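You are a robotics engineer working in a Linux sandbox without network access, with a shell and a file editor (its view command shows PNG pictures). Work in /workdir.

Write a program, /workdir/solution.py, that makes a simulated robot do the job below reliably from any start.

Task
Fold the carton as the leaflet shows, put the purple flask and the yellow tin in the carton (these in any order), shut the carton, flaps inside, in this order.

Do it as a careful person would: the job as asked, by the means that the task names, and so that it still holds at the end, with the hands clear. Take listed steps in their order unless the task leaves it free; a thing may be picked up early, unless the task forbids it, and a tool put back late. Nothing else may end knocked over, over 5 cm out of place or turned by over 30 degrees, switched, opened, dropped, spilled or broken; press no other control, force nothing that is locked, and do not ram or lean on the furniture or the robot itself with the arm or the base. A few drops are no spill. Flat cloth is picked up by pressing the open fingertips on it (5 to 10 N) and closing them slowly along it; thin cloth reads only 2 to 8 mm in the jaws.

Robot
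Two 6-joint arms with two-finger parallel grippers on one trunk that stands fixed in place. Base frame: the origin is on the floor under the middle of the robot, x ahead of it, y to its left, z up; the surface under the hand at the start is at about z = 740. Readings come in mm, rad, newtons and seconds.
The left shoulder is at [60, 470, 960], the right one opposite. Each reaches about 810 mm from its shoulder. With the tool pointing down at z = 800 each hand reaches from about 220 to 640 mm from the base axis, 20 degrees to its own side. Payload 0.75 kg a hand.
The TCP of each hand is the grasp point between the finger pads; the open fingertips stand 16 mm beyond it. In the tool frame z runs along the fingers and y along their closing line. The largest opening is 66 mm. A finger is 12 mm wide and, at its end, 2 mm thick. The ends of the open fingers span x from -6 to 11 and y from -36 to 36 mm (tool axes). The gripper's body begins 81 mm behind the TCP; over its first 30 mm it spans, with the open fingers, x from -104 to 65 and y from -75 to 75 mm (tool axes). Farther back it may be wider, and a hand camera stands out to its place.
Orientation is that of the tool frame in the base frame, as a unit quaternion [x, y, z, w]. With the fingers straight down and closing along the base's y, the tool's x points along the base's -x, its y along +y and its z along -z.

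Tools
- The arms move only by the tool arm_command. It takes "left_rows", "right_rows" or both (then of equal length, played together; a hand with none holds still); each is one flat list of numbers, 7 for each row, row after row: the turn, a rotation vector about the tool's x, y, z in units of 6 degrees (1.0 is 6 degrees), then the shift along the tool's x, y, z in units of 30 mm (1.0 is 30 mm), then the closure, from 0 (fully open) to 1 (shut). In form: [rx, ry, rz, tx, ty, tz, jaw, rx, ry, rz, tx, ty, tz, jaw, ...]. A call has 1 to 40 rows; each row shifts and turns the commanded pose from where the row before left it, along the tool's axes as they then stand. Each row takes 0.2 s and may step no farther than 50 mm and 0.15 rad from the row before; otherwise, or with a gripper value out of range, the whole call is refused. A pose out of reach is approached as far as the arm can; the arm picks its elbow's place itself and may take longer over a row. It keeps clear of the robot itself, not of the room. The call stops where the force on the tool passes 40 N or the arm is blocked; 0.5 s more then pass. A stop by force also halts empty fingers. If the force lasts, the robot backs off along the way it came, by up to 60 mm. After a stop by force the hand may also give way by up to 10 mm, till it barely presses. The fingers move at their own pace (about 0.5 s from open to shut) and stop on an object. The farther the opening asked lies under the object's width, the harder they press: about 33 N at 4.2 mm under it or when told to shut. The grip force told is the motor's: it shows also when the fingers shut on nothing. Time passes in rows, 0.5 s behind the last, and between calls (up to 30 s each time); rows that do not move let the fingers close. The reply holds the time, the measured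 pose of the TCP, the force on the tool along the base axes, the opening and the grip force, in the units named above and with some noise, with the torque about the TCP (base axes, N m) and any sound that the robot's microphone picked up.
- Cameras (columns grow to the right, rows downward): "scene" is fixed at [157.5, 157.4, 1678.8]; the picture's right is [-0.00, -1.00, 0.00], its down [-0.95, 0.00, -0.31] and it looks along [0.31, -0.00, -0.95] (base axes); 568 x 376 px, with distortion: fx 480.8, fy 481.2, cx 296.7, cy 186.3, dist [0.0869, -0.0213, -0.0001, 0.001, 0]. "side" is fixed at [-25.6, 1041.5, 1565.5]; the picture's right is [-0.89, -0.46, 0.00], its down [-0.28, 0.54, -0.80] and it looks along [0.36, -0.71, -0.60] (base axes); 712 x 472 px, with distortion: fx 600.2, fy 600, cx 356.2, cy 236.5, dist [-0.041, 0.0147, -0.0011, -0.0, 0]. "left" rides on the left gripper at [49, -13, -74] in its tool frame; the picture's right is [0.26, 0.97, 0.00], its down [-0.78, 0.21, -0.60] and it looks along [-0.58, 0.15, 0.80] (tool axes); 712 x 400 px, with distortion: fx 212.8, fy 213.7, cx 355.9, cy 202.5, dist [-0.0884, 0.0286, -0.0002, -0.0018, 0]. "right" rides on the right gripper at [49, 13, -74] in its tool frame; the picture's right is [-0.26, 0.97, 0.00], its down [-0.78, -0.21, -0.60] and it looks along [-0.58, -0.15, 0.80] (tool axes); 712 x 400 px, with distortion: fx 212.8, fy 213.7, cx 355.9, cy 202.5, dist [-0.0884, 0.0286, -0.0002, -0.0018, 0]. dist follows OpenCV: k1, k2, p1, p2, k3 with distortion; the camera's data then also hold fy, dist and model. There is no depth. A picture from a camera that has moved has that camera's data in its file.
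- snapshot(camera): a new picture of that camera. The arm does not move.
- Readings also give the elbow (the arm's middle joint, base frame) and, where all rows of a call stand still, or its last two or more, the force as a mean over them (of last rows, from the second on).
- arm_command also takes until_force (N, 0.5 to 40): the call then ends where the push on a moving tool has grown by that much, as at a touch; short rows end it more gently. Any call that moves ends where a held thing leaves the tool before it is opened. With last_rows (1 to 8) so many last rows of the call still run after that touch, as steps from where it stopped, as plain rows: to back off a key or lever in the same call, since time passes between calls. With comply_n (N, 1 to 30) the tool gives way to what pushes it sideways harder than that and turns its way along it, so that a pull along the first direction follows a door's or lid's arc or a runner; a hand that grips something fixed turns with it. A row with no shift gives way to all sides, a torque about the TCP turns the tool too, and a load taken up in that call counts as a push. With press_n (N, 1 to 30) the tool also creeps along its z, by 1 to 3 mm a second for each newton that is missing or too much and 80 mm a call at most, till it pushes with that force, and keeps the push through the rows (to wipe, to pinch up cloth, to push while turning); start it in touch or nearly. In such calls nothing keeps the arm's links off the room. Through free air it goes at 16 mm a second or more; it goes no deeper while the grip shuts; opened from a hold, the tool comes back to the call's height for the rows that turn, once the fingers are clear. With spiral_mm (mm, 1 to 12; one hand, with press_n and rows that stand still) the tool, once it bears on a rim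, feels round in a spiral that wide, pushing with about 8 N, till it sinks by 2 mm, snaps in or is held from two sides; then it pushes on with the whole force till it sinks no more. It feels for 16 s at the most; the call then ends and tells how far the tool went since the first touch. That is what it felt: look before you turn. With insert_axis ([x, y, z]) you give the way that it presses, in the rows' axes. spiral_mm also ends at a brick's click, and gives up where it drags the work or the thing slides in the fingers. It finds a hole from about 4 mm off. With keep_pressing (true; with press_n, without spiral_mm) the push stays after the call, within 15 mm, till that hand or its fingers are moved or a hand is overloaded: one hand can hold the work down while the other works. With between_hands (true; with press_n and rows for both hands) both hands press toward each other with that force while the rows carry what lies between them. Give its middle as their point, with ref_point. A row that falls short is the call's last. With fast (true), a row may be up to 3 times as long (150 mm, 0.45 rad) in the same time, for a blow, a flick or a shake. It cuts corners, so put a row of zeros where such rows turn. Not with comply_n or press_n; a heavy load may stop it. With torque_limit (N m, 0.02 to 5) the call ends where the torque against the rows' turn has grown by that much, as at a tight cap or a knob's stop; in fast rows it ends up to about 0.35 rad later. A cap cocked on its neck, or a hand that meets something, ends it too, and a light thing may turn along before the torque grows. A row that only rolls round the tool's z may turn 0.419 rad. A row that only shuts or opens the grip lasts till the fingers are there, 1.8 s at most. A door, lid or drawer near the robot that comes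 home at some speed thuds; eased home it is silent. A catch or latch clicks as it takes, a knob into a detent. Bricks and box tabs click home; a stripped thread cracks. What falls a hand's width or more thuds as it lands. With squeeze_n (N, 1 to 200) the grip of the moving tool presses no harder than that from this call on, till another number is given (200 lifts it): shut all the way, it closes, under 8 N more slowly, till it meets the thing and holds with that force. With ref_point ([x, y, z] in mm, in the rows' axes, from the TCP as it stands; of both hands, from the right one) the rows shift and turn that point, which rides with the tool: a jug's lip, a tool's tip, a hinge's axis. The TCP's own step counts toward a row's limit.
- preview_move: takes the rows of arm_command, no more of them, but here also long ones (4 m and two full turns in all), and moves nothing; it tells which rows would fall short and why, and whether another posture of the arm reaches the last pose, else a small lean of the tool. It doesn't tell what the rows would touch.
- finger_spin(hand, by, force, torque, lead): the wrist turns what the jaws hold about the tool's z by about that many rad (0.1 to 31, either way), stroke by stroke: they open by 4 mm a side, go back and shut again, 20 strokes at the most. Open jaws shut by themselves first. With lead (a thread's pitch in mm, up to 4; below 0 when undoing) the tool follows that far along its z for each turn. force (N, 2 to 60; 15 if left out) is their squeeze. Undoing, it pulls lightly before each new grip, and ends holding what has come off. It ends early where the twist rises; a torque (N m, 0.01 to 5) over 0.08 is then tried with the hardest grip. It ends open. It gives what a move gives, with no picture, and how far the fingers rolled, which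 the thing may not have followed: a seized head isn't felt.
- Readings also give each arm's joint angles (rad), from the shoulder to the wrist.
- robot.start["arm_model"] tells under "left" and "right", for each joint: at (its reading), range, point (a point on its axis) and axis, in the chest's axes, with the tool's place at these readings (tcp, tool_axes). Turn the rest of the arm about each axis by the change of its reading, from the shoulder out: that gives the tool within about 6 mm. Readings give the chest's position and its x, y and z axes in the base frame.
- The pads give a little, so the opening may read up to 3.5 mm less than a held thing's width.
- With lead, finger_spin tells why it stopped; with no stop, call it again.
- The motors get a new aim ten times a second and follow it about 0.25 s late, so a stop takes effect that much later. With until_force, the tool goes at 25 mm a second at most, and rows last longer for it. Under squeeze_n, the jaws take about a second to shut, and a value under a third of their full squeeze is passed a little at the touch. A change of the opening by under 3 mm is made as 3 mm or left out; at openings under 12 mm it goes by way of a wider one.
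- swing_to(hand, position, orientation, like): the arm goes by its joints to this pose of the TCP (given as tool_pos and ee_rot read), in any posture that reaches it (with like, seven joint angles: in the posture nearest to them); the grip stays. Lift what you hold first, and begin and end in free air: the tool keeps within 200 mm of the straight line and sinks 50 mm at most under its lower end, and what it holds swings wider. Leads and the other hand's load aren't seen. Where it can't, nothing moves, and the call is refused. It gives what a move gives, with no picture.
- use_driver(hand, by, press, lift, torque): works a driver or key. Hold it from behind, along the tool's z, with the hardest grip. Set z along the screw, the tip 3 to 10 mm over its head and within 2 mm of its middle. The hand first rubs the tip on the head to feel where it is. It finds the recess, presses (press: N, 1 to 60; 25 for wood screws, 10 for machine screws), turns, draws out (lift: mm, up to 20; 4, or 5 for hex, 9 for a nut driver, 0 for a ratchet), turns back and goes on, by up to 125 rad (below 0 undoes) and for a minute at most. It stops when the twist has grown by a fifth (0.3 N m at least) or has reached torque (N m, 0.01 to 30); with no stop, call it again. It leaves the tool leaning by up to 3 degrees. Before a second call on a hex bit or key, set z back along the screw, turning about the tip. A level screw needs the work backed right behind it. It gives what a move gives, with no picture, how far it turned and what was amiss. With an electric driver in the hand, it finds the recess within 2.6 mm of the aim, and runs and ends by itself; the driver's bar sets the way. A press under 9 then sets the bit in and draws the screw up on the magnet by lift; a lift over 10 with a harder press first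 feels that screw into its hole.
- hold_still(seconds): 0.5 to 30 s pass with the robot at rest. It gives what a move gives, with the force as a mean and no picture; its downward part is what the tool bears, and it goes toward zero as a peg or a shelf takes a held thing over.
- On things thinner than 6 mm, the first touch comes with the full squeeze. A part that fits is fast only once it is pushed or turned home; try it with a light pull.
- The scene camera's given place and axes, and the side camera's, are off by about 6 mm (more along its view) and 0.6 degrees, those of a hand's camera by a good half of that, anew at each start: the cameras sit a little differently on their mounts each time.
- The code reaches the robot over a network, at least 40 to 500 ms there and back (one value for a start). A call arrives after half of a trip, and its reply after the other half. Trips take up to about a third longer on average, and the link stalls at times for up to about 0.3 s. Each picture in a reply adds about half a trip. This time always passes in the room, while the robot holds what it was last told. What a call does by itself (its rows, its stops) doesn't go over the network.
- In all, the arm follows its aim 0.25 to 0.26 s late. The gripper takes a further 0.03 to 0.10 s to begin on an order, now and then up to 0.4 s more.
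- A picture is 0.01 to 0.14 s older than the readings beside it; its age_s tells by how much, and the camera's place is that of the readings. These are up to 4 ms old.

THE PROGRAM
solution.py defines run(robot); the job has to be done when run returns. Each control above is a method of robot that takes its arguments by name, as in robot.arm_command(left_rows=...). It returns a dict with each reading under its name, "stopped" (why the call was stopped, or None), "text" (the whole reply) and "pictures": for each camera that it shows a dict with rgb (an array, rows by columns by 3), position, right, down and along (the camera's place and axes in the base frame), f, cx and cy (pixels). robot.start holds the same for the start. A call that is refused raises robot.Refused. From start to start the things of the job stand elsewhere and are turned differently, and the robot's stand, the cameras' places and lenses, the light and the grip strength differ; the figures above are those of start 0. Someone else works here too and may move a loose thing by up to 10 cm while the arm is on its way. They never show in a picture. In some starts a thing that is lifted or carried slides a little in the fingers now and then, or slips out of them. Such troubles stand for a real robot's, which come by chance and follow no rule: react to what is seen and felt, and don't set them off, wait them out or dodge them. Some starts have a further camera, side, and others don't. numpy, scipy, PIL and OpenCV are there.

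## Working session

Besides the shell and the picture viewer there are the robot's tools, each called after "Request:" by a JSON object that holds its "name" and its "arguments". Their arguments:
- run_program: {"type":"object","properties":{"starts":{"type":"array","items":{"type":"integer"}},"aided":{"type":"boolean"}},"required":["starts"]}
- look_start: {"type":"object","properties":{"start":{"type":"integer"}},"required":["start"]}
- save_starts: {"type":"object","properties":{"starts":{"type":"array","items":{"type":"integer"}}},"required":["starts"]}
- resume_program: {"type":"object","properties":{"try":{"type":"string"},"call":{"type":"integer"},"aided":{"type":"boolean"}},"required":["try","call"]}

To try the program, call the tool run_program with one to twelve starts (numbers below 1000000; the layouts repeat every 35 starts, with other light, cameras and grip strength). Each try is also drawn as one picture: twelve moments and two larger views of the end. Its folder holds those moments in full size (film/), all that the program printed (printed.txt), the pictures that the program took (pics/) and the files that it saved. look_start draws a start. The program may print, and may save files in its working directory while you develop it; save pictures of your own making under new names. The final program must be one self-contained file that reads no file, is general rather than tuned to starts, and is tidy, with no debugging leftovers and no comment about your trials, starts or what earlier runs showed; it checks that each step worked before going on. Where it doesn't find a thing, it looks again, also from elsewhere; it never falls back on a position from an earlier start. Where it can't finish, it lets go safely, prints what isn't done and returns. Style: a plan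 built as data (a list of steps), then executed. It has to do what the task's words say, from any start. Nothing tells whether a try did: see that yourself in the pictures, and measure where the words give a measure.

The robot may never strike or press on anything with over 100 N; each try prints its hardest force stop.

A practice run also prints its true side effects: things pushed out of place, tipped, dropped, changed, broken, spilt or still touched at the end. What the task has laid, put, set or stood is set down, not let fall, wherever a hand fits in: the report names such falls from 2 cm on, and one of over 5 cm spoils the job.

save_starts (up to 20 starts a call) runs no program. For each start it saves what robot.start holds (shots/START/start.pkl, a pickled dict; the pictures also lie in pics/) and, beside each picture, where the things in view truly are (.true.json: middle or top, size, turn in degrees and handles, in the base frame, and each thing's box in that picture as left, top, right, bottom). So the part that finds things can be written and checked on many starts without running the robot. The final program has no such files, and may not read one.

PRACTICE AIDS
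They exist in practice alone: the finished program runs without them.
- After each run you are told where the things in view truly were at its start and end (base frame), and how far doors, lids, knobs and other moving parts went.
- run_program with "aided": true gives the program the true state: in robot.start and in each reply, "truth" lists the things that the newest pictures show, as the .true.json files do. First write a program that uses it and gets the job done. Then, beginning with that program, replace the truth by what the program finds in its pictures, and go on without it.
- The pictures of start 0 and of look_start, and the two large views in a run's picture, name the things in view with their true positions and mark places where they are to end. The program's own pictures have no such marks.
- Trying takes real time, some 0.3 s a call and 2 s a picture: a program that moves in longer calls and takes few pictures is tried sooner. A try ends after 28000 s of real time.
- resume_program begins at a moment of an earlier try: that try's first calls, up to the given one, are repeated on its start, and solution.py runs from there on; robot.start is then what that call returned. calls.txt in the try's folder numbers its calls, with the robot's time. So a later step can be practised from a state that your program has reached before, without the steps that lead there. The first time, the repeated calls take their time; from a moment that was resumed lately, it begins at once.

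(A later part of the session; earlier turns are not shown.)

View /workdir/tmp/scenes0.png

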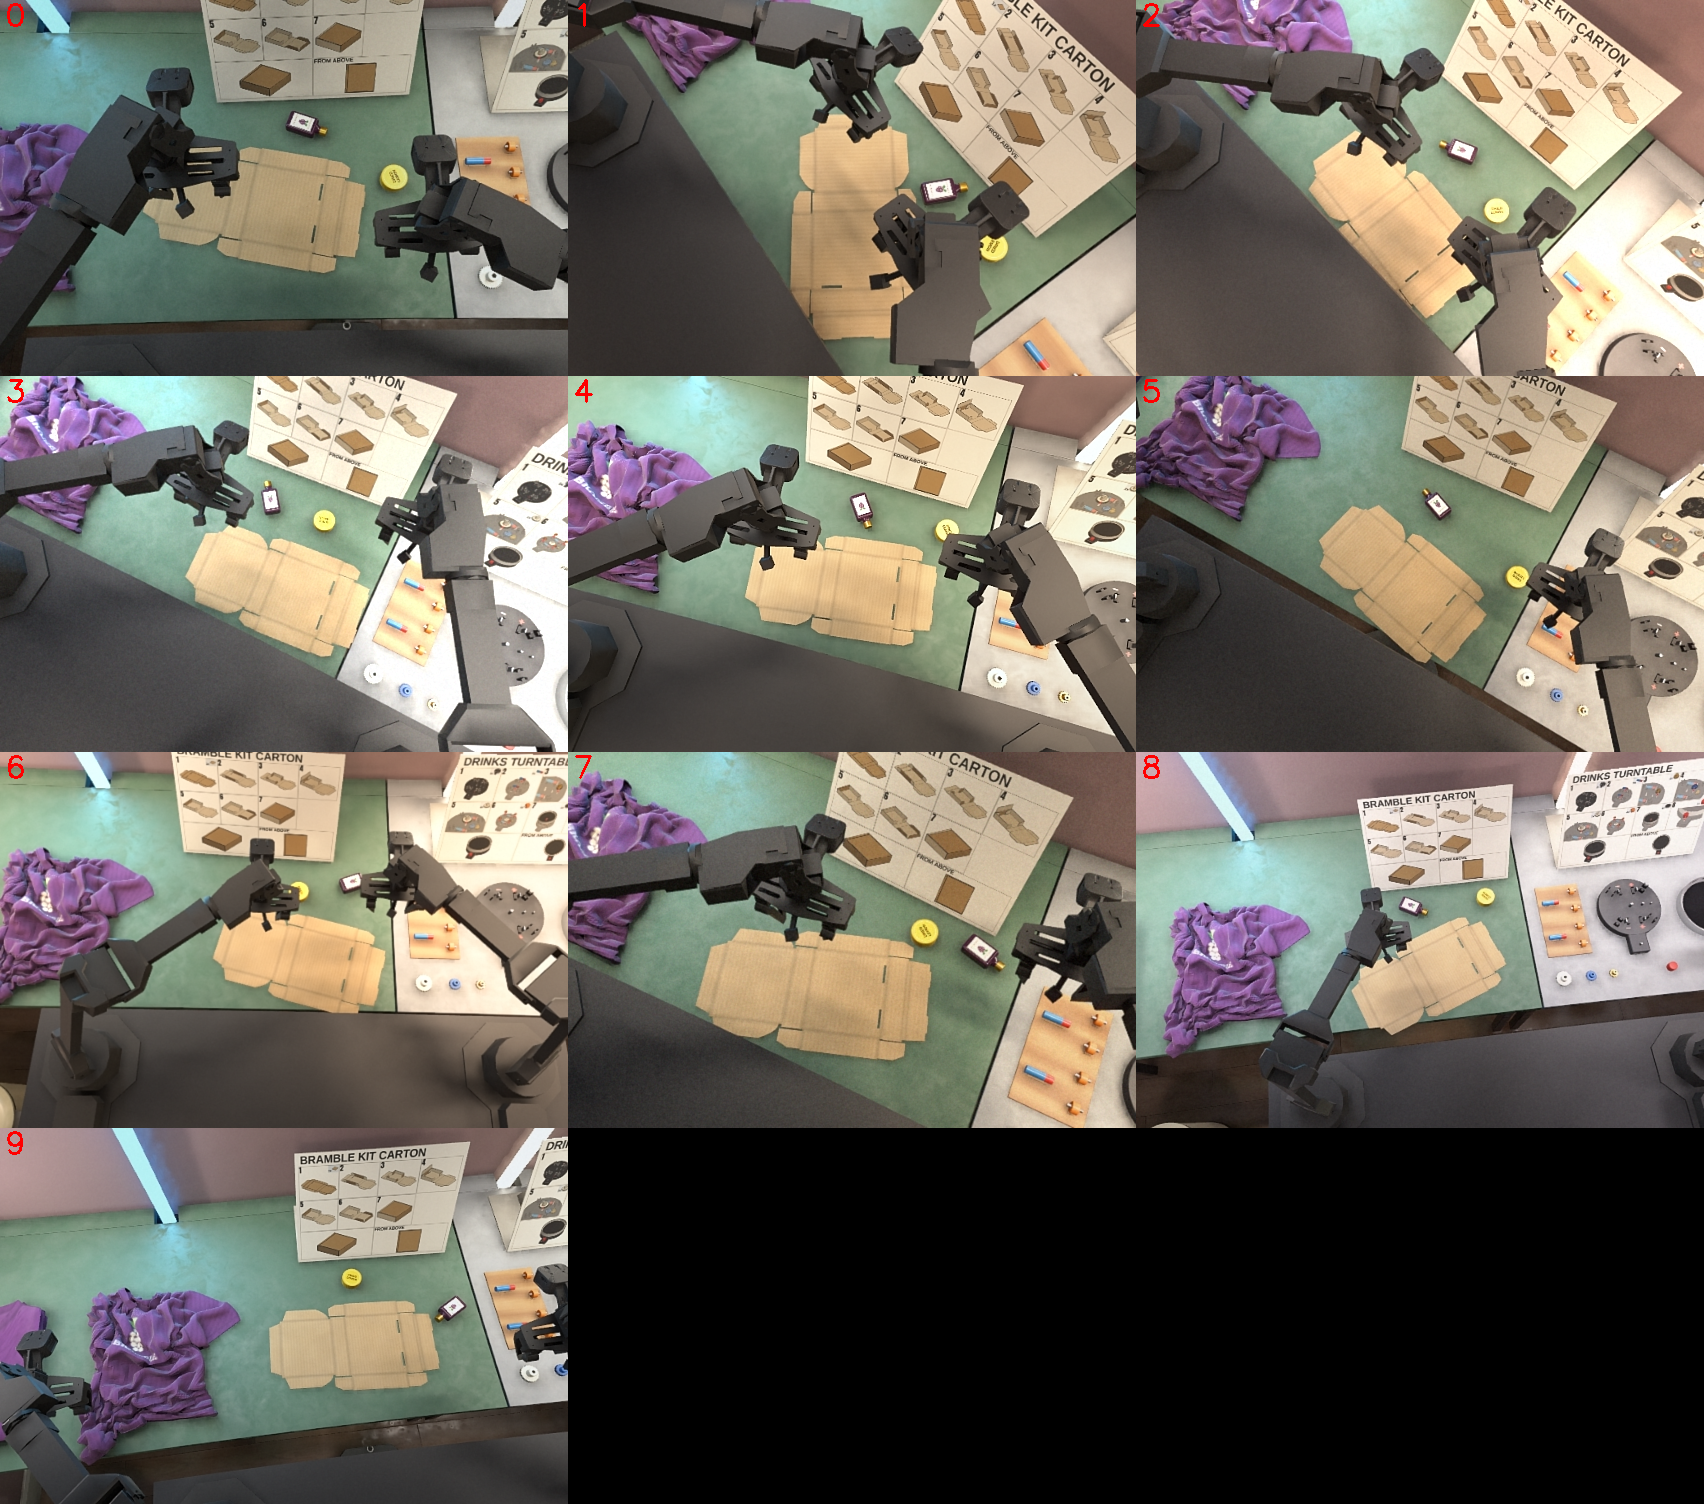

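View /workdir/tmp/scenes1.png

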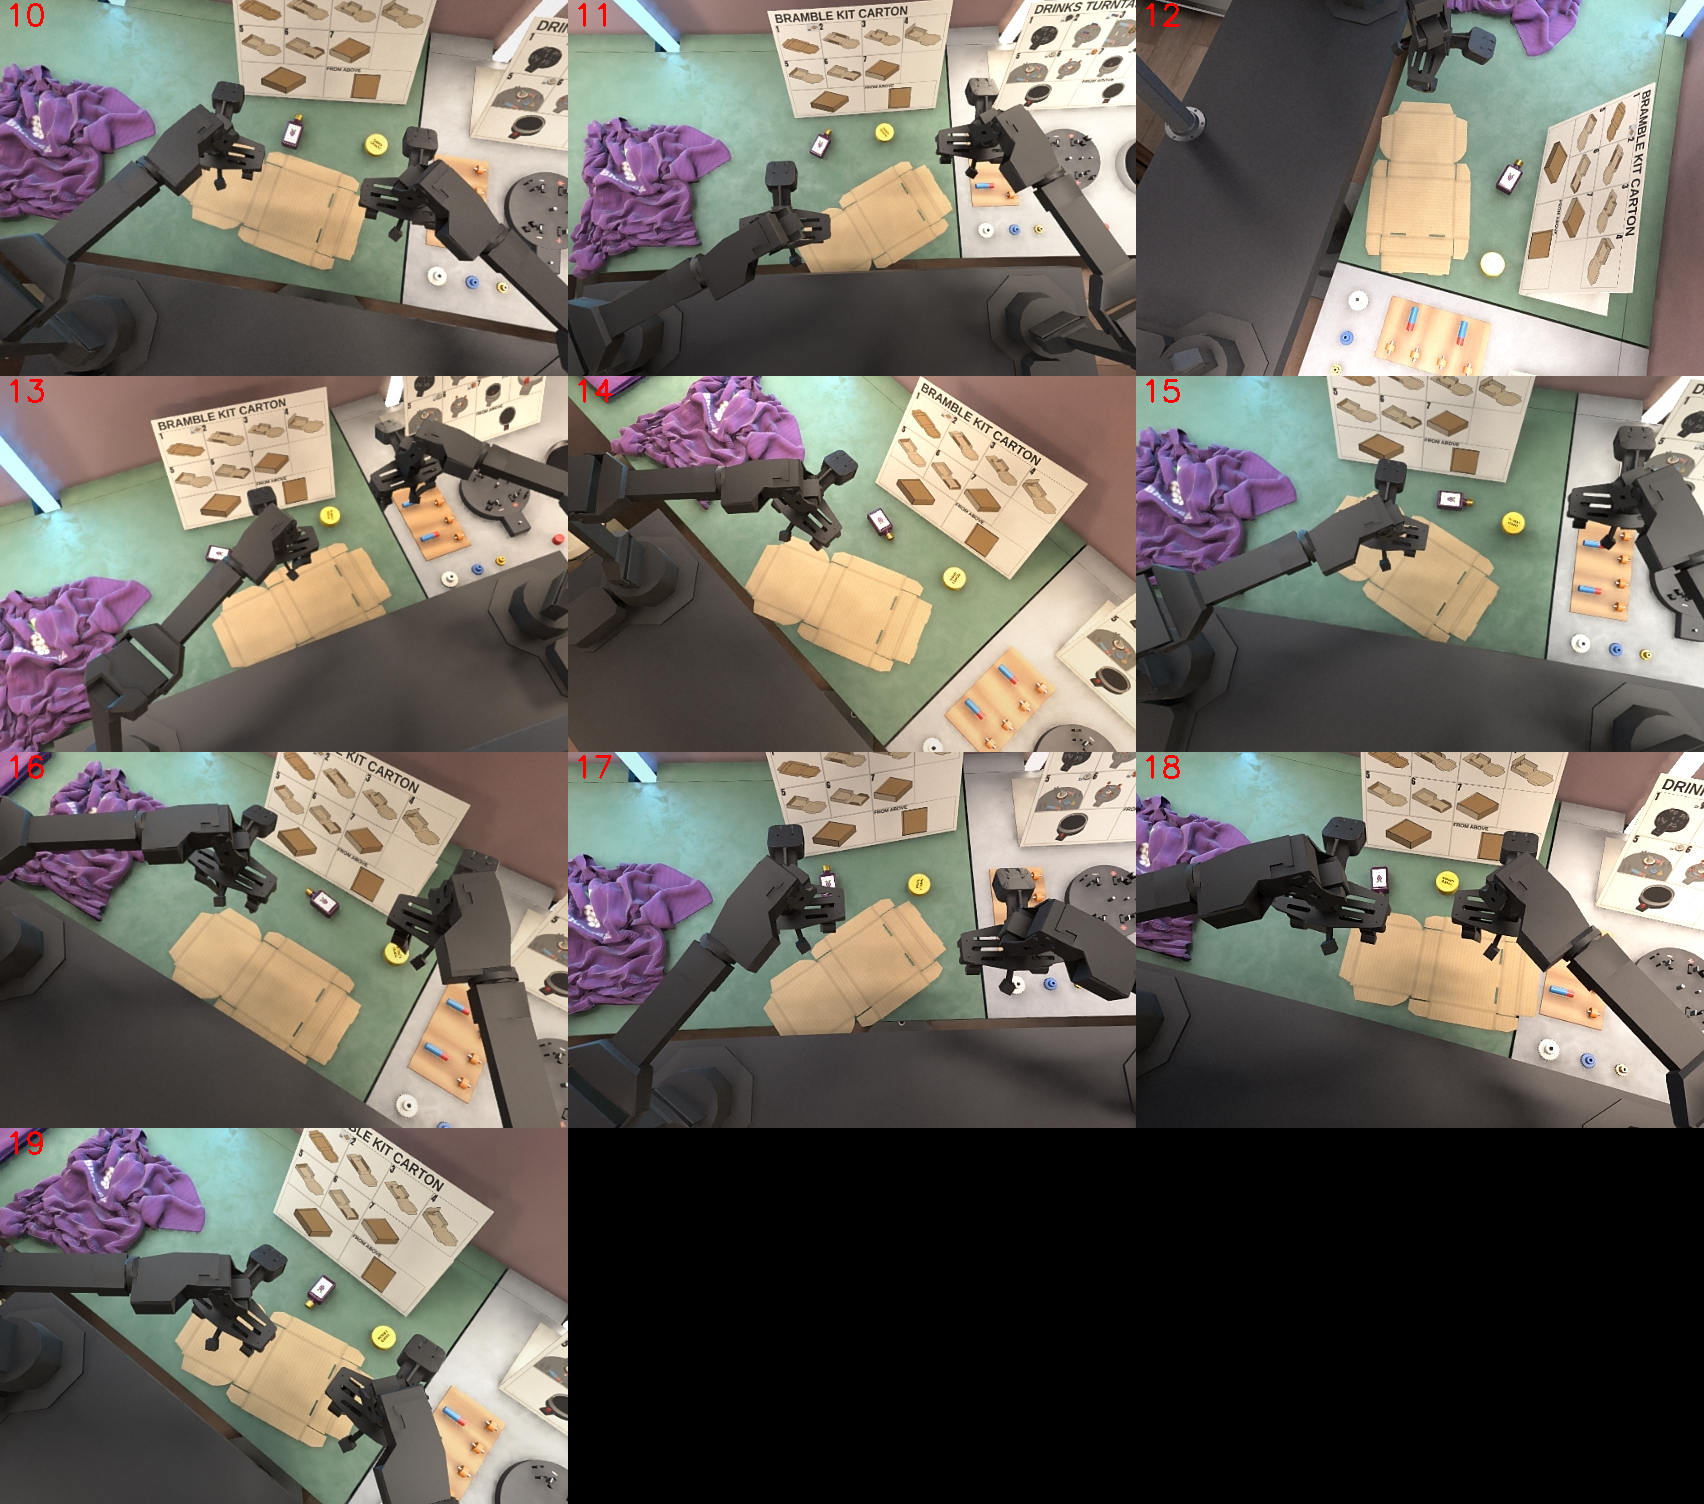

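```bash
cd /workdir; python3 -c "
import cv2,numpy as np,json
im=cv2.imread('shots/9/pics/000_scene.png')[0:150,280:490]
a=cv2.resize(im,None,fx=6,fy=6,interpolation=cv2.INTER_CUBIC)
cv2.imwrite('tmp/leaf.png',a)
ims=[]
for s in range(12):
    im=cv2.imread(f'shots/{s}/pics/000_side.png'); print(im.shape); im=cv2.resize(im,(568,376)); cv2.putText(im,str(s),(5,25),0,1,(0,0,255),2); ims.append(im)
cv2.imwrite(f'tmp/sides.png',np.vstack([np.hstack(ims[i:i+3]) for i in range(0,12,3)]))
import collections
acc=collections.defaultdict(list)
for s in range(20):
    things={}
    for c in ['scene','side','left','right']:
        for t in json.load(open(f'shots/{s}/pics/000_{c}.true.json'))['things']: things[t['name']]=t
    c=np.array(things['carton']['centre']);y=np.radians(things['carton']['yaw'])
    R=np.array([[np.cos(y),np.sin(y),0],[-np.sin(y),np.cos(y),0],[0,0,1]])
    for n,t in things.items():
        if n.startswith('carton ') and 'pivot' in t:
            h=R@(np.array(t['handles'][0])-c) if 'handles' in t else np.zeros(3)
            acc[n].append(np.r_[R@(np.array(t['centre'])-c),R@(np.array(t['pivot'])-c),R@np.array(t['axis']),h,t['now'],t['shut_open']])
np.set_printoptions(suppress=True,precision=1,linewidth=200)
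for n,v in sorted(acc.items()): print(n.ljust(28),len(v),np.mean(v,0))
"
```

```text
(472, 712, 3)
(472, 712, 3)
(472, 712, 3)
(472, 712, 3)
(472, 712, 3)
(472, 712, 3)
(472, 712, 3)
(472, 712, 3)
(472, 712, 3)
(472, 712, 3)
(472, 712, 3)
(472, 712, 3)
carton back wall             17 [-0.1 93.2  0.  -0.  74.1  0.   1.  -0.   0.   0.   0.   0.   0.  90.   0. ]
carton front wall            14 [ -0.  -93.2   0.    0.1 -74.1   0.   -1.    0.    0.    0.    0.    0.    0.   90.    0. ]
carton inner wall            13 [   0.2 -137.7    0.    -0.1 -119.     0.    -1.     0.     0.     0.1 -148.2    0.     0.    90.     0. ]
carton left back ear         15 [-100.4   92.5    0.  -101.3   70.8    0.     1.    -0.     0.   -92.6  108.1    0.     0.    90.     0. ]
carton left front ear        8 [-100.2  -94.3    0.  -101.2  -70.9    0.    -1.     0.     0.   -92.1 -111.6    0.     0.    90.     0. ]
carton left lid wing         15 [-91.3 183.6   0.  -77.2 181.3   0.    0.    1.    0.  -99.1 191.9   0.    0.   90.    0. ]
carton left side             11 [-100.7   -0.     0.   -81.5   -0.1    0.     0.     1.     0.     0.     0.     0.     0.    90.     0. ]
carton lid                   18 [ -0.2 181.2   0.   -0.1 112.1   0.    1.   -0.    0.    0.    0.    0.    0.   90.    0. ]
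carton lid flap              12 [ -0.5 264.9   0.   -0.7 250.1   0.    1.   -0.    0.   -0.4 272.3   0.    0.   90.    0. ]
carton right back ear        15 [100.2  92.6   0.  101.1  70.9   0.    1.   -0.    0.   96.1 108.4   0.    0.   90.    0. ]
carton right front ear       12 [ 100.4  -94.1    0.   101.2  -70.7    0.    -1.     0.     0.    96.4 -111.6    0.     0.    90.     0. ]
carton right lid wing        15 [ 90.7 183.9   0.   76.5 181.5   0.   -0.   -1.    0.   98.5 192.    0.    0.   90.    0. ]
carton right side            11 [100.5   0.1   0.   81.4  -0.    0.   -0.   -1.    0.    0.    0.    0.    0.   90.    0. ]
carton wall top              14 [   0.1 -115.7    0.     0.2 -112.     0.    -1.     0.     0.     0.     0.     0.     0.    90.     0. ]
```

View /workdir/tmp/leaf.png

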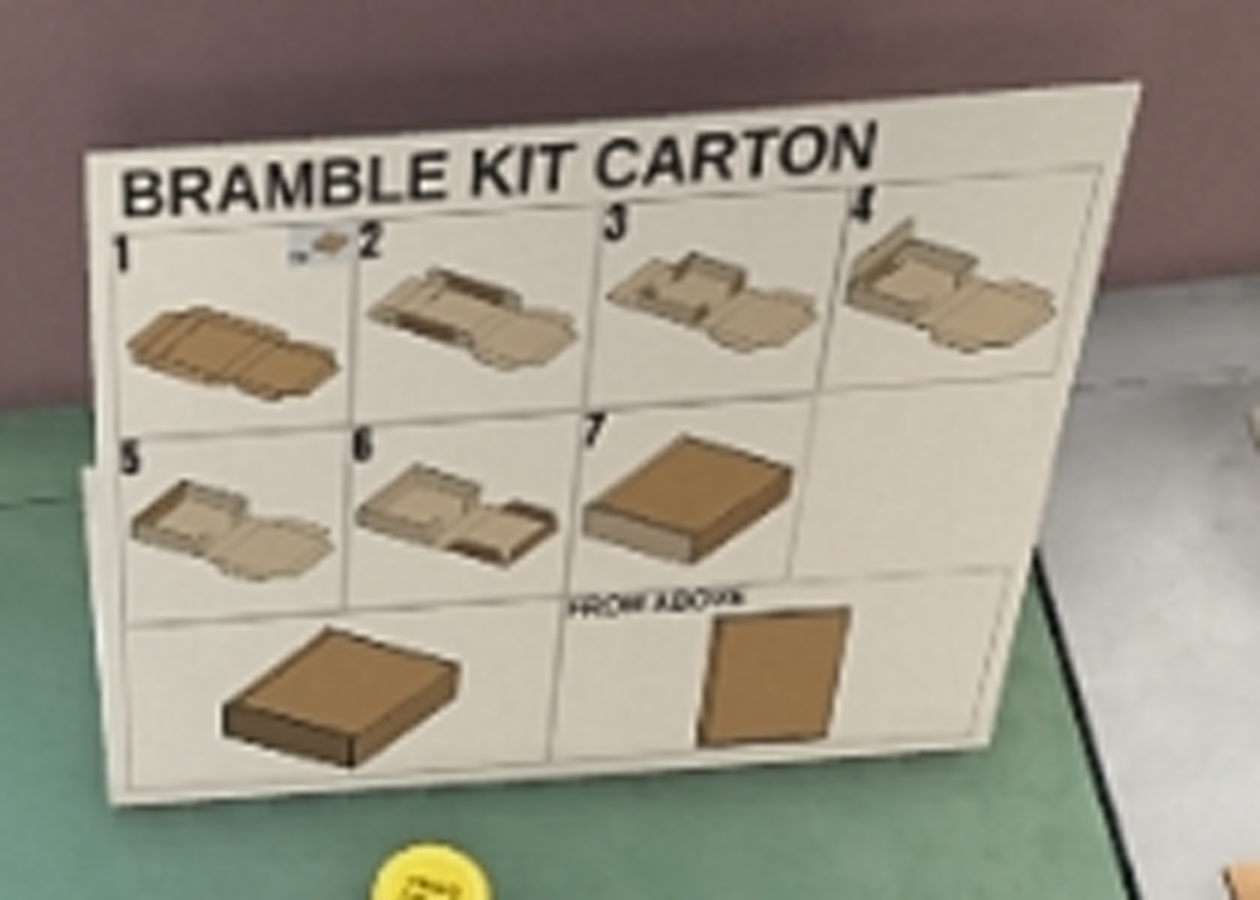

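View /workdir/tmp/sides.png

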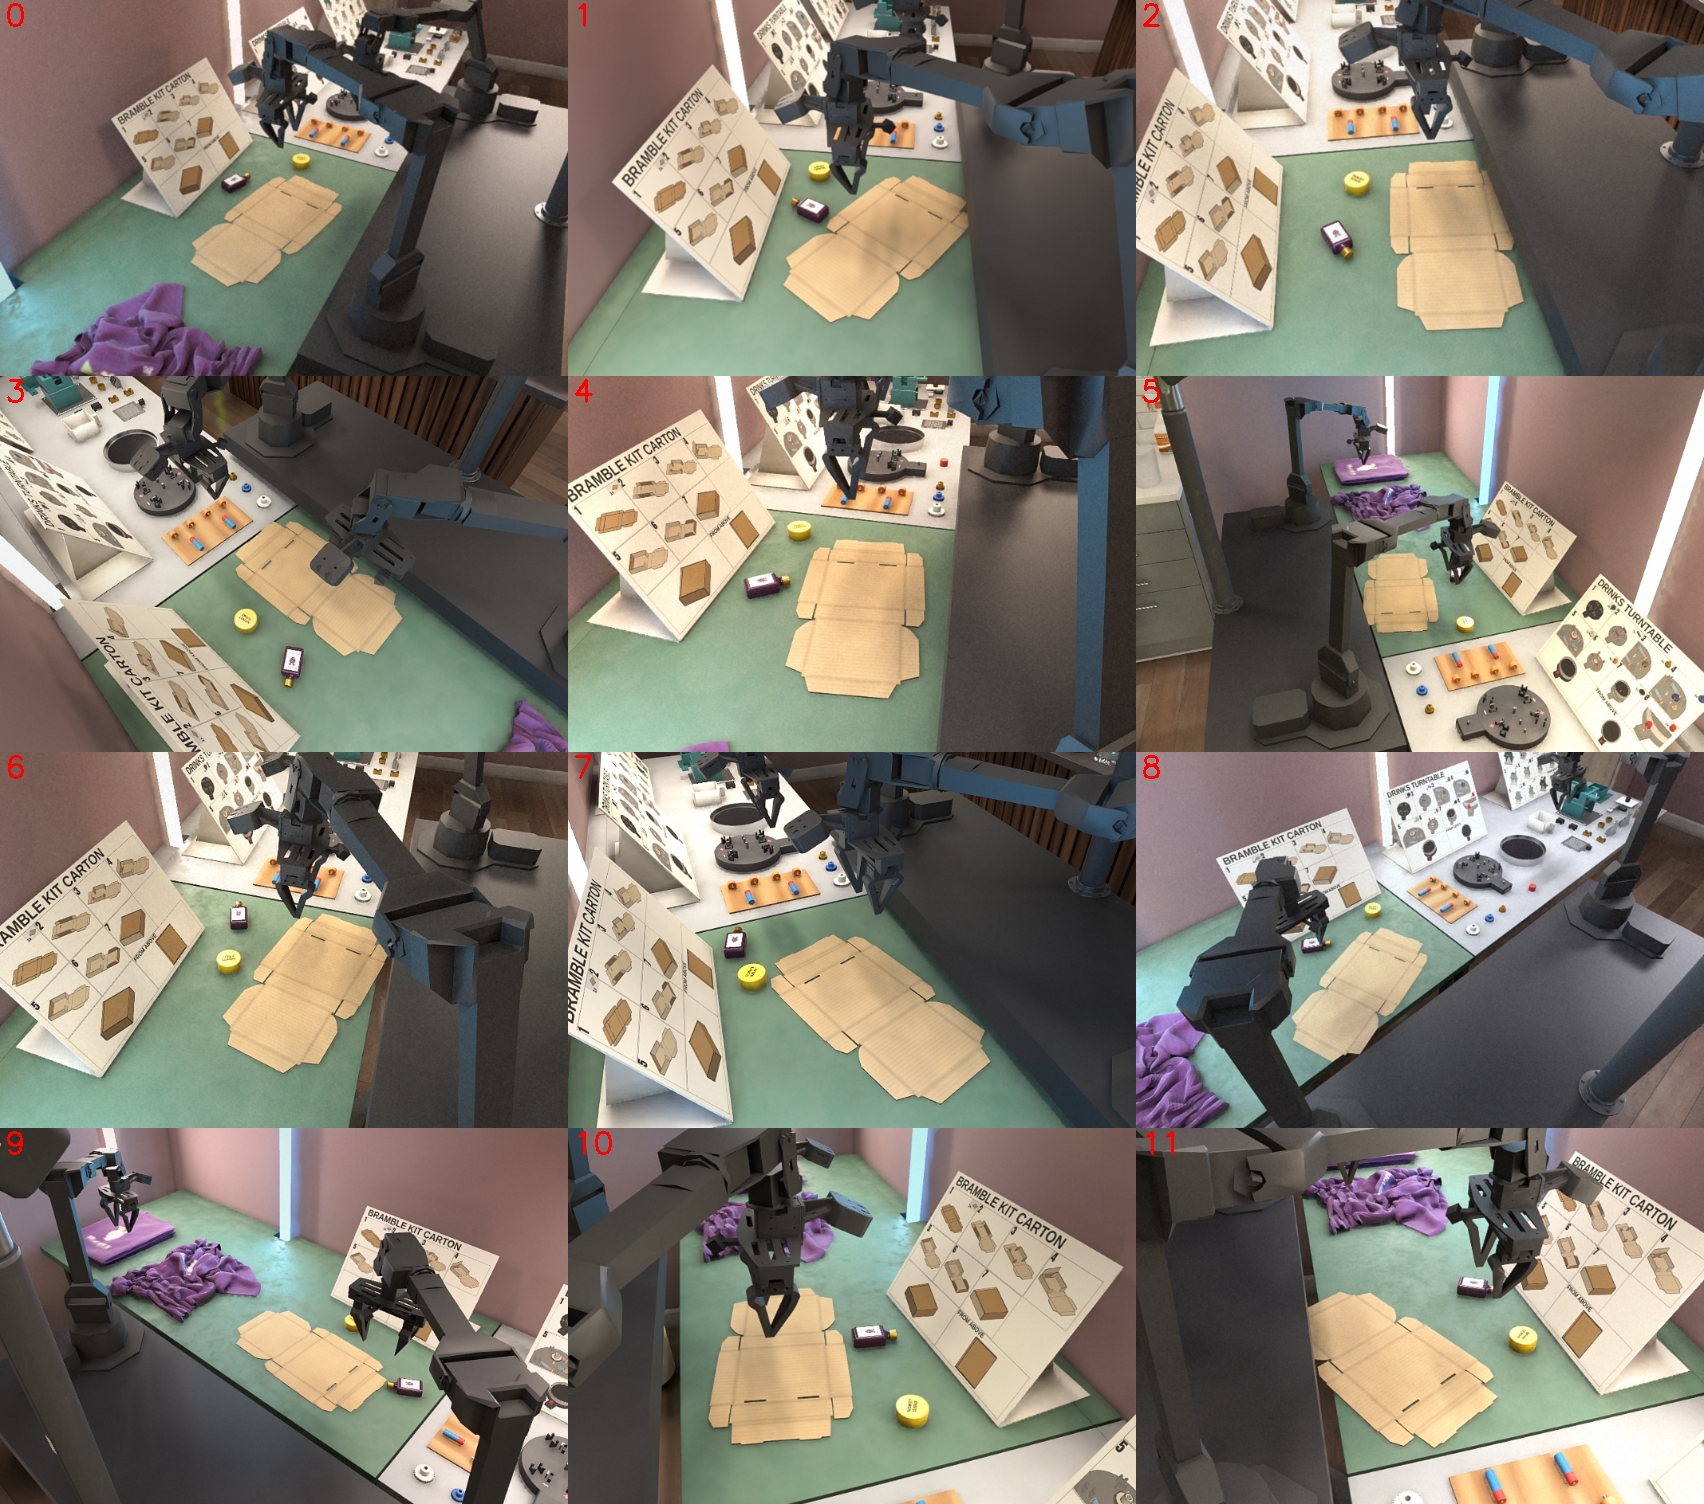

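```bash
cd /workdir; cat > solution.py <<'EOF'
import numpy as np, time, os, sys
from scipy.spatial.transform import Rotation as Rot

def run(robot):
    print([m for m in dir(robot) if not m.startswith('_')])
    print(robot.start.keys())
    def show(r):
        print(r['clock'], r['stopped'], r['left_tool_pos'], r['left_ee_rot'], r['left_wrist_force'], r['left_opening'], list(r['pictures']), len(r.get('truth') or []))
    t=time.time()
    r=robot.arm_command(left_rows=[0,0,0,0,0,1,0]*3)
    print(r['text']); print(r.keys()); print(time.time()-t)
    show(r)
    for i in range(3):
        t=time.time(); r=robot.arm_command(left_rows=[0,0,0,0,0,0,0]*2); show(r); print(time.time()-t)
    for i in range(4):
        r=robot.arm_command(left_rows=[0,0,0,1/30,0,0,1]); show(r)
    for i in range(4):
        r=robot.arm_command(left_rows=[0,0,0,-1/30,0,0,1]); show(r)
    r=robot.arm_command(left_rows=[0,0,0,0,0,-1,1]*3); show(r)
    t=time.time(); r=robot.snapshot(camera='left'); print(time.time()-t); print(r['text']); print(r.keys()); print(r['truth'])
    r=robot.preview_move(left_rows=[0,0,0,-20,0,0,1]); print(r)
    r=robot.preview_move(left_rows=[0,0,0,-1,0,0,1]); print(r)
    r=robot.hold_still(seconds=1); print(r['text'])
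EOF
```

```text
(no output)
```

Request:
{"name": "run_program", "arguments": {"starts": [0], "aided": true}}

```text
start 0: the program ran to its end; ended at 19 s after 17 calls; force stops 0; side effects: none; picture: runs/002_start0/film.png
truly, at the start (base frame, mm): carton middle [420.0, 178.0, 741.0], turned -11.0 degrees; purple flask middle [596.0, 128.0, 753.0], turned 160.0 degrees; carton inside top [420.0, 179.0, 743.0], turned -11.0 degrees; yellow tin middle [474.0, -46.0, 753.0], turned 18.0 degrees; carton inner wall middle [394.0, 43.0, 741.0], turned to 0.0 degrees (shut 90.0, open 0.0); carton left front ear middle [303.0, 105.0, 741.0], turned to 0.0 degrees (shut 90.0, open 0.0); carton wall top middle [398.0, 64.0, 741.0], turned to 0.0 degrees (shut 90.0, open 0.0); carton front wall middle [402.0, 86.0, 741.0], turned to -0.0 degrees (shut 90.0, open 0.0); carton left back ear middle [339.0, 288.0, 741.0], turned to 0.0 degrees (shut 90.0, open 0.0); large gear middle [275.0, -215.0, 752.0], turned 90.0 degrees; carton left lid wing middle [366.0, 376.0, 741.0], turned to 0.0 degrees (shut 90.0, open 0.0); carton back wall middle [438.0, 269.0, 741.0], turned to -0.0 degrees (shut 90.0, open 0.0); carton left side middle [321.0, 197.0, 741.0], turned to 0.0 degrees (shut 90.0, open 0.0); carton lid middle [455.0, 356.0, 741.0], turned to 0.0 degrees (shut 90.0, open 0.0); battery cell middle [400.0, -222.0, 752.0], turned -90.0 degrees; carton right front ear middle [501.0, 66.0, 741.0], turned to 0.0 degrees (shut 90.0, open 0.0)
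truly, at the end (base frame, mm): carton middle [420.0, 178.0, 741.0], turned -11.0 degrees; purple flask middle [596.0, 128.0, 753.0], turned 160.0 degrees; carton inside top [420.0, 179.0, 743.0], turned -11.0 degrees; yellow tin middle [474.0, -46.0, 753.0], turned 18.0 degrees; carton inner wall middle [394.0, 43.0, 741.0], turned to 0.0 degrees (shut 90.0, open 0.0); carton left front ear middle [303.0, 105.0, 741.0], turned to 0.0 degrees (shut 90.0, open 0.0); carton wall top middle [398.0, 64.0, 741.0], turned to 0.0 degrees (shut 90.0, open 0.0); carton front wall middle [402.0, 86.0, 741.0], turned to -0.0 degrees (shut 90.0, open 0.0); carton left back ear middle [339.0, 288.0, 741.0], turned to 0.0 degrees (shut 90.0, open 0.0); large gear middle [275.0, -215.0, 752.0], turned 90.0 degrees; carton left lid wing middle [366.0, 376.0, 741.0], turned to 0.0 degrees (shut 90.0, open 0.0); carton back wall middle [438.0, 269.0, 741.0], turned to -0.0 degrees (shut 90.0, open 0.0); carton left side middle [321.0, 197.0, 741.0], turned to 0.0 degrees (shut 90.0, open 0.0); carton lid middle [455.0, 356.0, 741.0], turned to 0.0 degrees (shut 90.0, open 0.0); battery cell middle [400.0, -222.0, 752.0], turned -90.0 degrees; carton right front ear middle [501.0, 66.0, 741.0], turned to 0.0 degrees (shut 90.0, open 0.0)
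truly, parts that move: carton inner wall turns from 90 (shut) to 0 (open) degrees: 0 at the start, 0 to 0 on the way, 0 at the end; carton left front ear turns from 90 (shut) to 0 (open) degrees: 0 at the start, 0 to 0 on the way, 0 at the end; carton wall top turns from 90 (shut) to 0 (open) degrees: 0 at the start, 0 to 0 on the way, 0 at the end; carton front wall turns from 90 (shut) to 0 (open) degrees: -0 at the start, -0 to -0 on the way, -0 at the end; carton left back ear turns from 90 (shut) to 0 (open) degrees: 0 at the start, 0 to 0 on the way, 0 at the end; carton left lid wing turns from 90 (shut) to 0 (open) degrees: 0 at the start, 0 to 0 on the way, 0 at the end; carton back wall turns from 90 (shut) to 0 (open) degrees: -0 at the start, -0 to -0 on the way, -0 at the end; carton left side turns from 90 (shut) to 0 (open) degrees: 0 at the start, 0 to 0 on the way, 0 at the end
741.0], 'now': 0.0, 'shut_open': [90.0, 0.0]}, {'name': 'carton front wall', 'centre': [402.0, 86.0, 741.0], 'moves': 'turns', 'axis': [-0.98, 0.19, 0.0], 'pivot': [406.0, 105.0, 741.0], 'now': -0.0, 'shut_open': [90.0, 0.0]}, {'name': 'carton left back ear', 'centre': [339.0, 288.0, 741.0], 'handles': [[350.0, 302.0, 741.0]], 'moves': 'turns', 'axis': [0.98, -0.19, 0.0], 'pivot': [334.0, 267.0, 741.0], 'now': 0.0, 'shut_open': [90.0, 0.0]}, {'name': 'large gear', 'centre': [275.0, -215.0, 752.0], 'size': [41.0, 41.0, 25.0], 'yaw': 90.0, 'tilt': 0, 'foot_top_z': [740.0, 765.0]}, {'name': 'carton left lid wing', 'centre': [366.0, 376.0, 741.0], 'handles': [[360.0, 385.0, 741.0]], 'moves': 'turns', 'axis': [0.19, 0.98, 0.0], 'pivot': [379.0, 371.0, 741.0], 'now': 0.0, 'shut_open': [90.0, 0.0]}, {'name': 'carton back wall', 'centre': [438.0, 269.0, 741.0], 'moves': 'turns', 'axis':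 [0.98, -0.19, 0.0], 'pivot': [434.0, 250.0, 741.0], 'now': -0.0, 'shut_open': [90.0, 0.0]}, {'name': 'carton left side', 'centre': [321.0, 197.0, 741.0], 'moves': 'turns', 'axis': [0.19, 0.98, 0.0], 'pivot': [340.0, 193.0, 741.0], 'now': 0.0, 'shut_open': [90.0, 0.0]}, {'name': 'carton lid', 'centre': [455.0, 356.0, 741.0], 'moves': 'turns', 'axis': [0.98, -0.19, 0.0], 'pivot': [442.0, 288.0, 741.0], 'now': 0.0, 'shut_open': [90.0, 0.0]}, {'name': 'battery cell', 'centre': [400.0, -222.0, 752.0], 'size': [50.0, 14.0, 15.0], 'yaw': -90.0, 'tilt': 3, 'foot_top_z': [745.0, 760.0]}, {'name': 'carton right front ear', 'centre': [501.0, 66.0, 741.0], 'handles': [[493.0, 50.0, 741.0]], 'moves': 'turns', 'axis': [-0.98, 0.19, 0.0], 'pivot': [506.0, 89.0, 741.0], 'now': 0.0, 'shut_open': [90.0, 0.0]}], 'pictures': {}}
clock: 18.7
left_tool_pos: [358.2, 295.6, 1059.0]
left_ee_rot: [0.002, 1.0, 0.006, -0.011]
left_wrist_force: [1.9, 0.0, -5.1]
left_mean force: [1.52, -0.14, -5.71]
left_wrist_torque: [-0.27, -0.25, -0.02]
left_opening: 0.0
left_grasp_force: 26.2
left_joint angles: [0.529, -0.03, 0.0, 1.611, 0.002, 1.588, 0.524]
left_elbow: [103.9, 444.0, 1261.8]
right_tool_pos: [288.3, -23.0, 1014.6]
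right_ee_rot: [0.0, 1.0, -0.005, -0.005]
right_wrist_force: [1.4, 3.0, 0.4]
right_mean force: [0.99, 2.44, 1.22]
right_wrist_torque: [-0.14, 0.03, 0.03]
right_opening: 66.0
right_grasp_force: 0.3
right_joint angles: [1.096, 0.545, 0.0, 0.93, 0.005, 1.681, 1.096]
right_elbow: [154.1, -286.0, 1186.2]
chest position: [-0.0, -0.2, 959.9]
chest axes: [[1.0, 0.0, 0.0], [0.0, 1.0, 0.0], [0.0, 0.0, 1.0]]
```

```bash
cd /workdir; ls -R runs | head -50; cut -c1-600 runs/002_start0/printed.txt | head -120; cat runs/002_start0/calls.txt | cut -c1-200
```

```text
runs:
002_start0

runs/002_start0:
calls.txt
film
film.png
pics
printed.txt
solution.py

runs/002_start0/film:
00_0s.png
01_0s.png
02_5s.png
03_5s.png
04_5s.png
05_11s.png
06_11s.png
07_16s.png
08_16s.png
09_16s.png
10_19s.png
11_19s.png

runs/002_start0/pics:
000_left.json
000_left.png
000_right.json
000_right.png
000_scene.json
000_scene.png
000_side.json
000_side.png
016_left.json
016_left.png
['Refused', 'start']
dict_keys(['stopped', 'text', 'clock', 'left_tool_pos', 'left_ee_rot', 'left_wrist_force', 'left_wrist_torque', 'left_opening', 'left_grasp_force', 'left_joint angles', 'left_elbow', 'right_tool_pos', 'right_ee_rot', 'right_wrist_force', 'right_wrist_torque', 'right_opening', 'right_grasp_force', 'right_joint angles', 'right_elbow', 'chest position', 'chest axes', 'truth', 'pictures', 'arm_model'])
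clock: 1.3
left_tool_pos: [356.7, 295.4, 984.2]
left_ee_rot: [0.002, 1.0, -0.001, 0.003]
left_wrist_force: [1.1, 0.2, 5.1]
left_wrist_torque: [0.08, 0.31, 0.0]
left_opening: 66.0
left_grasp_force: 0.0
left_joint angles: [0.532, -0.021, 0.0, 1.852, 0.0, 1.307, 0.527]
left_elbow: [105.9, 443.0, 1261.1]
right_tool_pos: [288.2, -22.3, 1015.7]
right_ee_rot: [-0.001, 1.0, -0.005, -0.004]
right_wrist_force: [4.3, 10.4, 6.7]
right_wrist_torque: [-0.35, 0.11, -0.01]
right_opening: 66.0
right_grasp_force: 0.0
right_joint angles: [1.098, 0.546, 0.0, 0.925, 0.003, 1.684, 1.096]
right_elbow: [154.1, -286.0, 1186.2]
left joints allow a turn about the tool's z of: [3.491, -2.443]
chest position: [-0.0, -0.2, 959.9]
chest axes: [[1.0, 0.0, 0.0], [0.0, 1.0, 0.0], [0.0, 0.0, 1.0]]
dict_keys(['stopped', 'text', 'clock', 'left_tool_pos', 'left_ee_rot', 'left_wrist_force', 'left_wrist_torque', 'left_opening', 'left_grasp_force', 'left_joint angles', 'left_elbow', 'right_tool_pos', 'right_ee_rot', 'right_wrist_force', 'right_wrist_torque', 'right_opening', 'right_grasp_force', 'right_joint angles', 'right_elbow', "left joints allow a turn about the tool's z of", 'chest position', 'chest axes', 'truth', 'pictures'])
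1.0815465450286865
1.3 None [356.7, 295.4, 984.2] [0.002, 1.0, -0.001, 0.003] [1.1, 0.2, 5.1] 66.0 [] 16
2.6 None [356.6, 295.7, 982.7] [0.002, 1.0, -0.001, 0.002] [1.2, -0.9, 5.4] 66.0 [] 16
0.8720955848693848
3.8 None [356.5, 295.8, 982.4] [0.002, 1.0, -0.001, 0.002] [1.0, 0.4, 4.9] 66.0 [] 16
0.8919024467468262
5.1 None [356.4, 295.8, 982.2] [0.002, 1.0, 0.0, 0.001] [-0.2, 0.5, 5.0] 66.0 [] 16
0.8334283828735352
6.6 None [355.8, 295.4, 981.5] [0.002, 1.0, -0.001, -0.001] [-1.4, 0.3, 2.7] 0.0 [] 16
7.7 None [355.8, 295.5, 981.3] [0.002, 1.0, -0.001, -0.001] [1.5, -2.6, 3.6] 0.0 [] 16
8.8 None [355.0, 296.1, 980.2] [0.002, 1.0, 0.0, -0.003] [4.4, -1.5, 3.3] 0.0 [] 16
9.8 None [354.7, 296.1, 979.9] [0.003, 1.0, 0.001, -0.003] [5.1, -1.9, 2.5] 0.0 [] 16
10.9 None [354.5, 296.1, 979.7] [0.003, 1.0, 0.001, -0.004] [2.5, -1.1, 1.7] 0.0 [] 16
12.0 None [354.3, 296.1, 979.5] [0.003, 1.0, 0.001, -0.004] [-0.9, -0.2, -0.5] 0.0 [] 16
13.0 None [354.3, 296.1, 979.5] [0.003, 1.0, 0.001, -0.004] [-3.5, 1.1, -0.4] 0.0 [] 16
14.1 None [354.6, 296.3, 979.6] [0.002, 1.0, 0.001, -0.004] [-7.3, 3.2, -1.9] 0.0 [] 16
15.6 None [357.9, 295.6, 1056.9] [0.002, 1.0, 0.007, -0.013] [1.1, -0.1, -6.6] 0.0 [] 16
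1.3460698127746582
taken
dict_keys(['stopped', 'text', 'taken', 'truth', 'pictures'])
[{'name': 'carton', 'centre': [420.0, 178.0, 741.0], 'size': [163.0, 148.0, 3.0], 'yaw': -11.0, 'tilt': 0, 'foot_top_z': [740.0, 743.0]}, {'name': 'purple flask', 'centre': [596.0, 128.0, 753.0], 'size': [42.0, 87.0, 26.0], 'yaw': 160.0, 'tilt': 0, 'foot_top_z': [740.0, 766.0]}, {'name': 'carton inside', 'top': [420.0, 179.0, 743.0], 'size': [136.0, 111.0], 'yaw': -11.0}, {'name': 'yellow tin', 'centre': [474.0, -46.0, 753.0], 'size': [53.0, 53.0, 26.0], 'yaw': 18.0, 'tilt': 0, 'foot_top_z': [740.0, 766.0]}, {'name': 'carton inner wall', 'centre': [394.0, 43.0, 741.0], 'handles': [[392.0, 32.0
{'stopped': None, 'text': 'left hand would fall short: row 1 (row 1: the arm is stretched; short by 407.0 mm and 0.0 rad; no clear posture reaches the last pose from here)', 'left hand would fall short': 'row 1 (row 1: the arm is stretched; short by 407.0 mm and 0.0 rad; no clear posture reaches the last pose from here)', 'truth': [{'name': 'carton', 'centre': [420.0, 178.0, 741.0], 'size': [163.0, 148.0, 3.0], 'yaw': -11.0, 'tilt': 0, 'foot_top_z': [740.0, 743.0]}, {'name': 'purple flask', 'centre': [596.0, 128.0, 753.0], 'size': [42.0, 87.0, 26.0], 'yaw': 160.0, 'tilt': 0, 'foot_top_z': [740
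{'stopped': None, 'text': 'every row is in reach', 'every row is in reach': '', 'truth': [{'name': 'carton', 'centre': [420.0, 178.0, 741.0], 'size': [163.0, 148.0, 3.0], 'yaw': -11.0, 'tilt': 0, 'foot_top_z': [740.0, 743.0]}, {'name': 'purple flask', 'centre': [596.0, 128.0, 753.0], 'size': [42.0, 87.0, 26.0], 'yaw': 160.0, 'tilt': 0, 'foot_top_z': [740.0, 766.0]}, {'name': 'carton inside', 'top': [420.0, 179.0, 743.0], 'size': [136.0, 111.0], 'yaw': -11.0}, {'name': 'yellow tin', 'centre': [474.0, -46.0, 753.0], 'size': [53.0, 53.0, 26.0], 'yaw': 18.0, 'tilt': 0, 'foot_top_z': [740.0, 766.0]
clock: 18.7
left_tool_pos: [358.2, 295.6, 1059.0]
left_ee_rot: [0.002, 1.0, 0.006, -0.011]
left_wrist_force: [1.9, 0.0, -5.1]
left_mean force: [1.52, -0.14, -5.71]
left_wrist_torque: [-0.27, -0.25, -0.02]
left_opening: 0.0
left_grasp_force: 26.2
left_joint angles: [0.529, -0.03, 0.0, 1.611, 0.002, 1.588, 0.524]
left_elbow: [103.9, 444.0, 1261.8]
right_tool_pos: [288.3, -23.0, 1014.6]
right_ee_rot: [0.0, 1.0, -0.005, -0.005]
right_wrist_force: [1.4, 3.0, 0.4]
right_mean force: [0.99, 2.44, 1.22]
right_wrist_torque: [-0.14, 0.03, 0.03]
right_opening: 66.0
right_grasp_force: 0.3
right_joint angles: [1.096, 0.545, 0.0, 0.93, 0.005, 1.681, 1.096]
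right_elbow: [154.1, -286.0, 1186.2]
chest position: [-0.0, -0.2, 959.9]
chest axes: [[1.0, 0.0, 0.0], [0.0, 1.0, 0.0], [0.0, 0.0, 1.0]]
1 1.3 s arm_command
2 2.6 s arm_command
3 3.8 s arm_command
4 5.1 s arm_command
5 6.6 s arm_command
6 7.7 s arm_command
7 8.8 s arm_command
8 9.8 s arm_command
9 10.9 s arm_command
10 12.0 s arm_command
11 13.0 s arm_command
12 14.1 s arm_command
13 15.6 s arm_command
14 15.9 s snapshot
15 16.5 s preview_move
16 16.8 s preview_move
17 18.7 s hold_still
```

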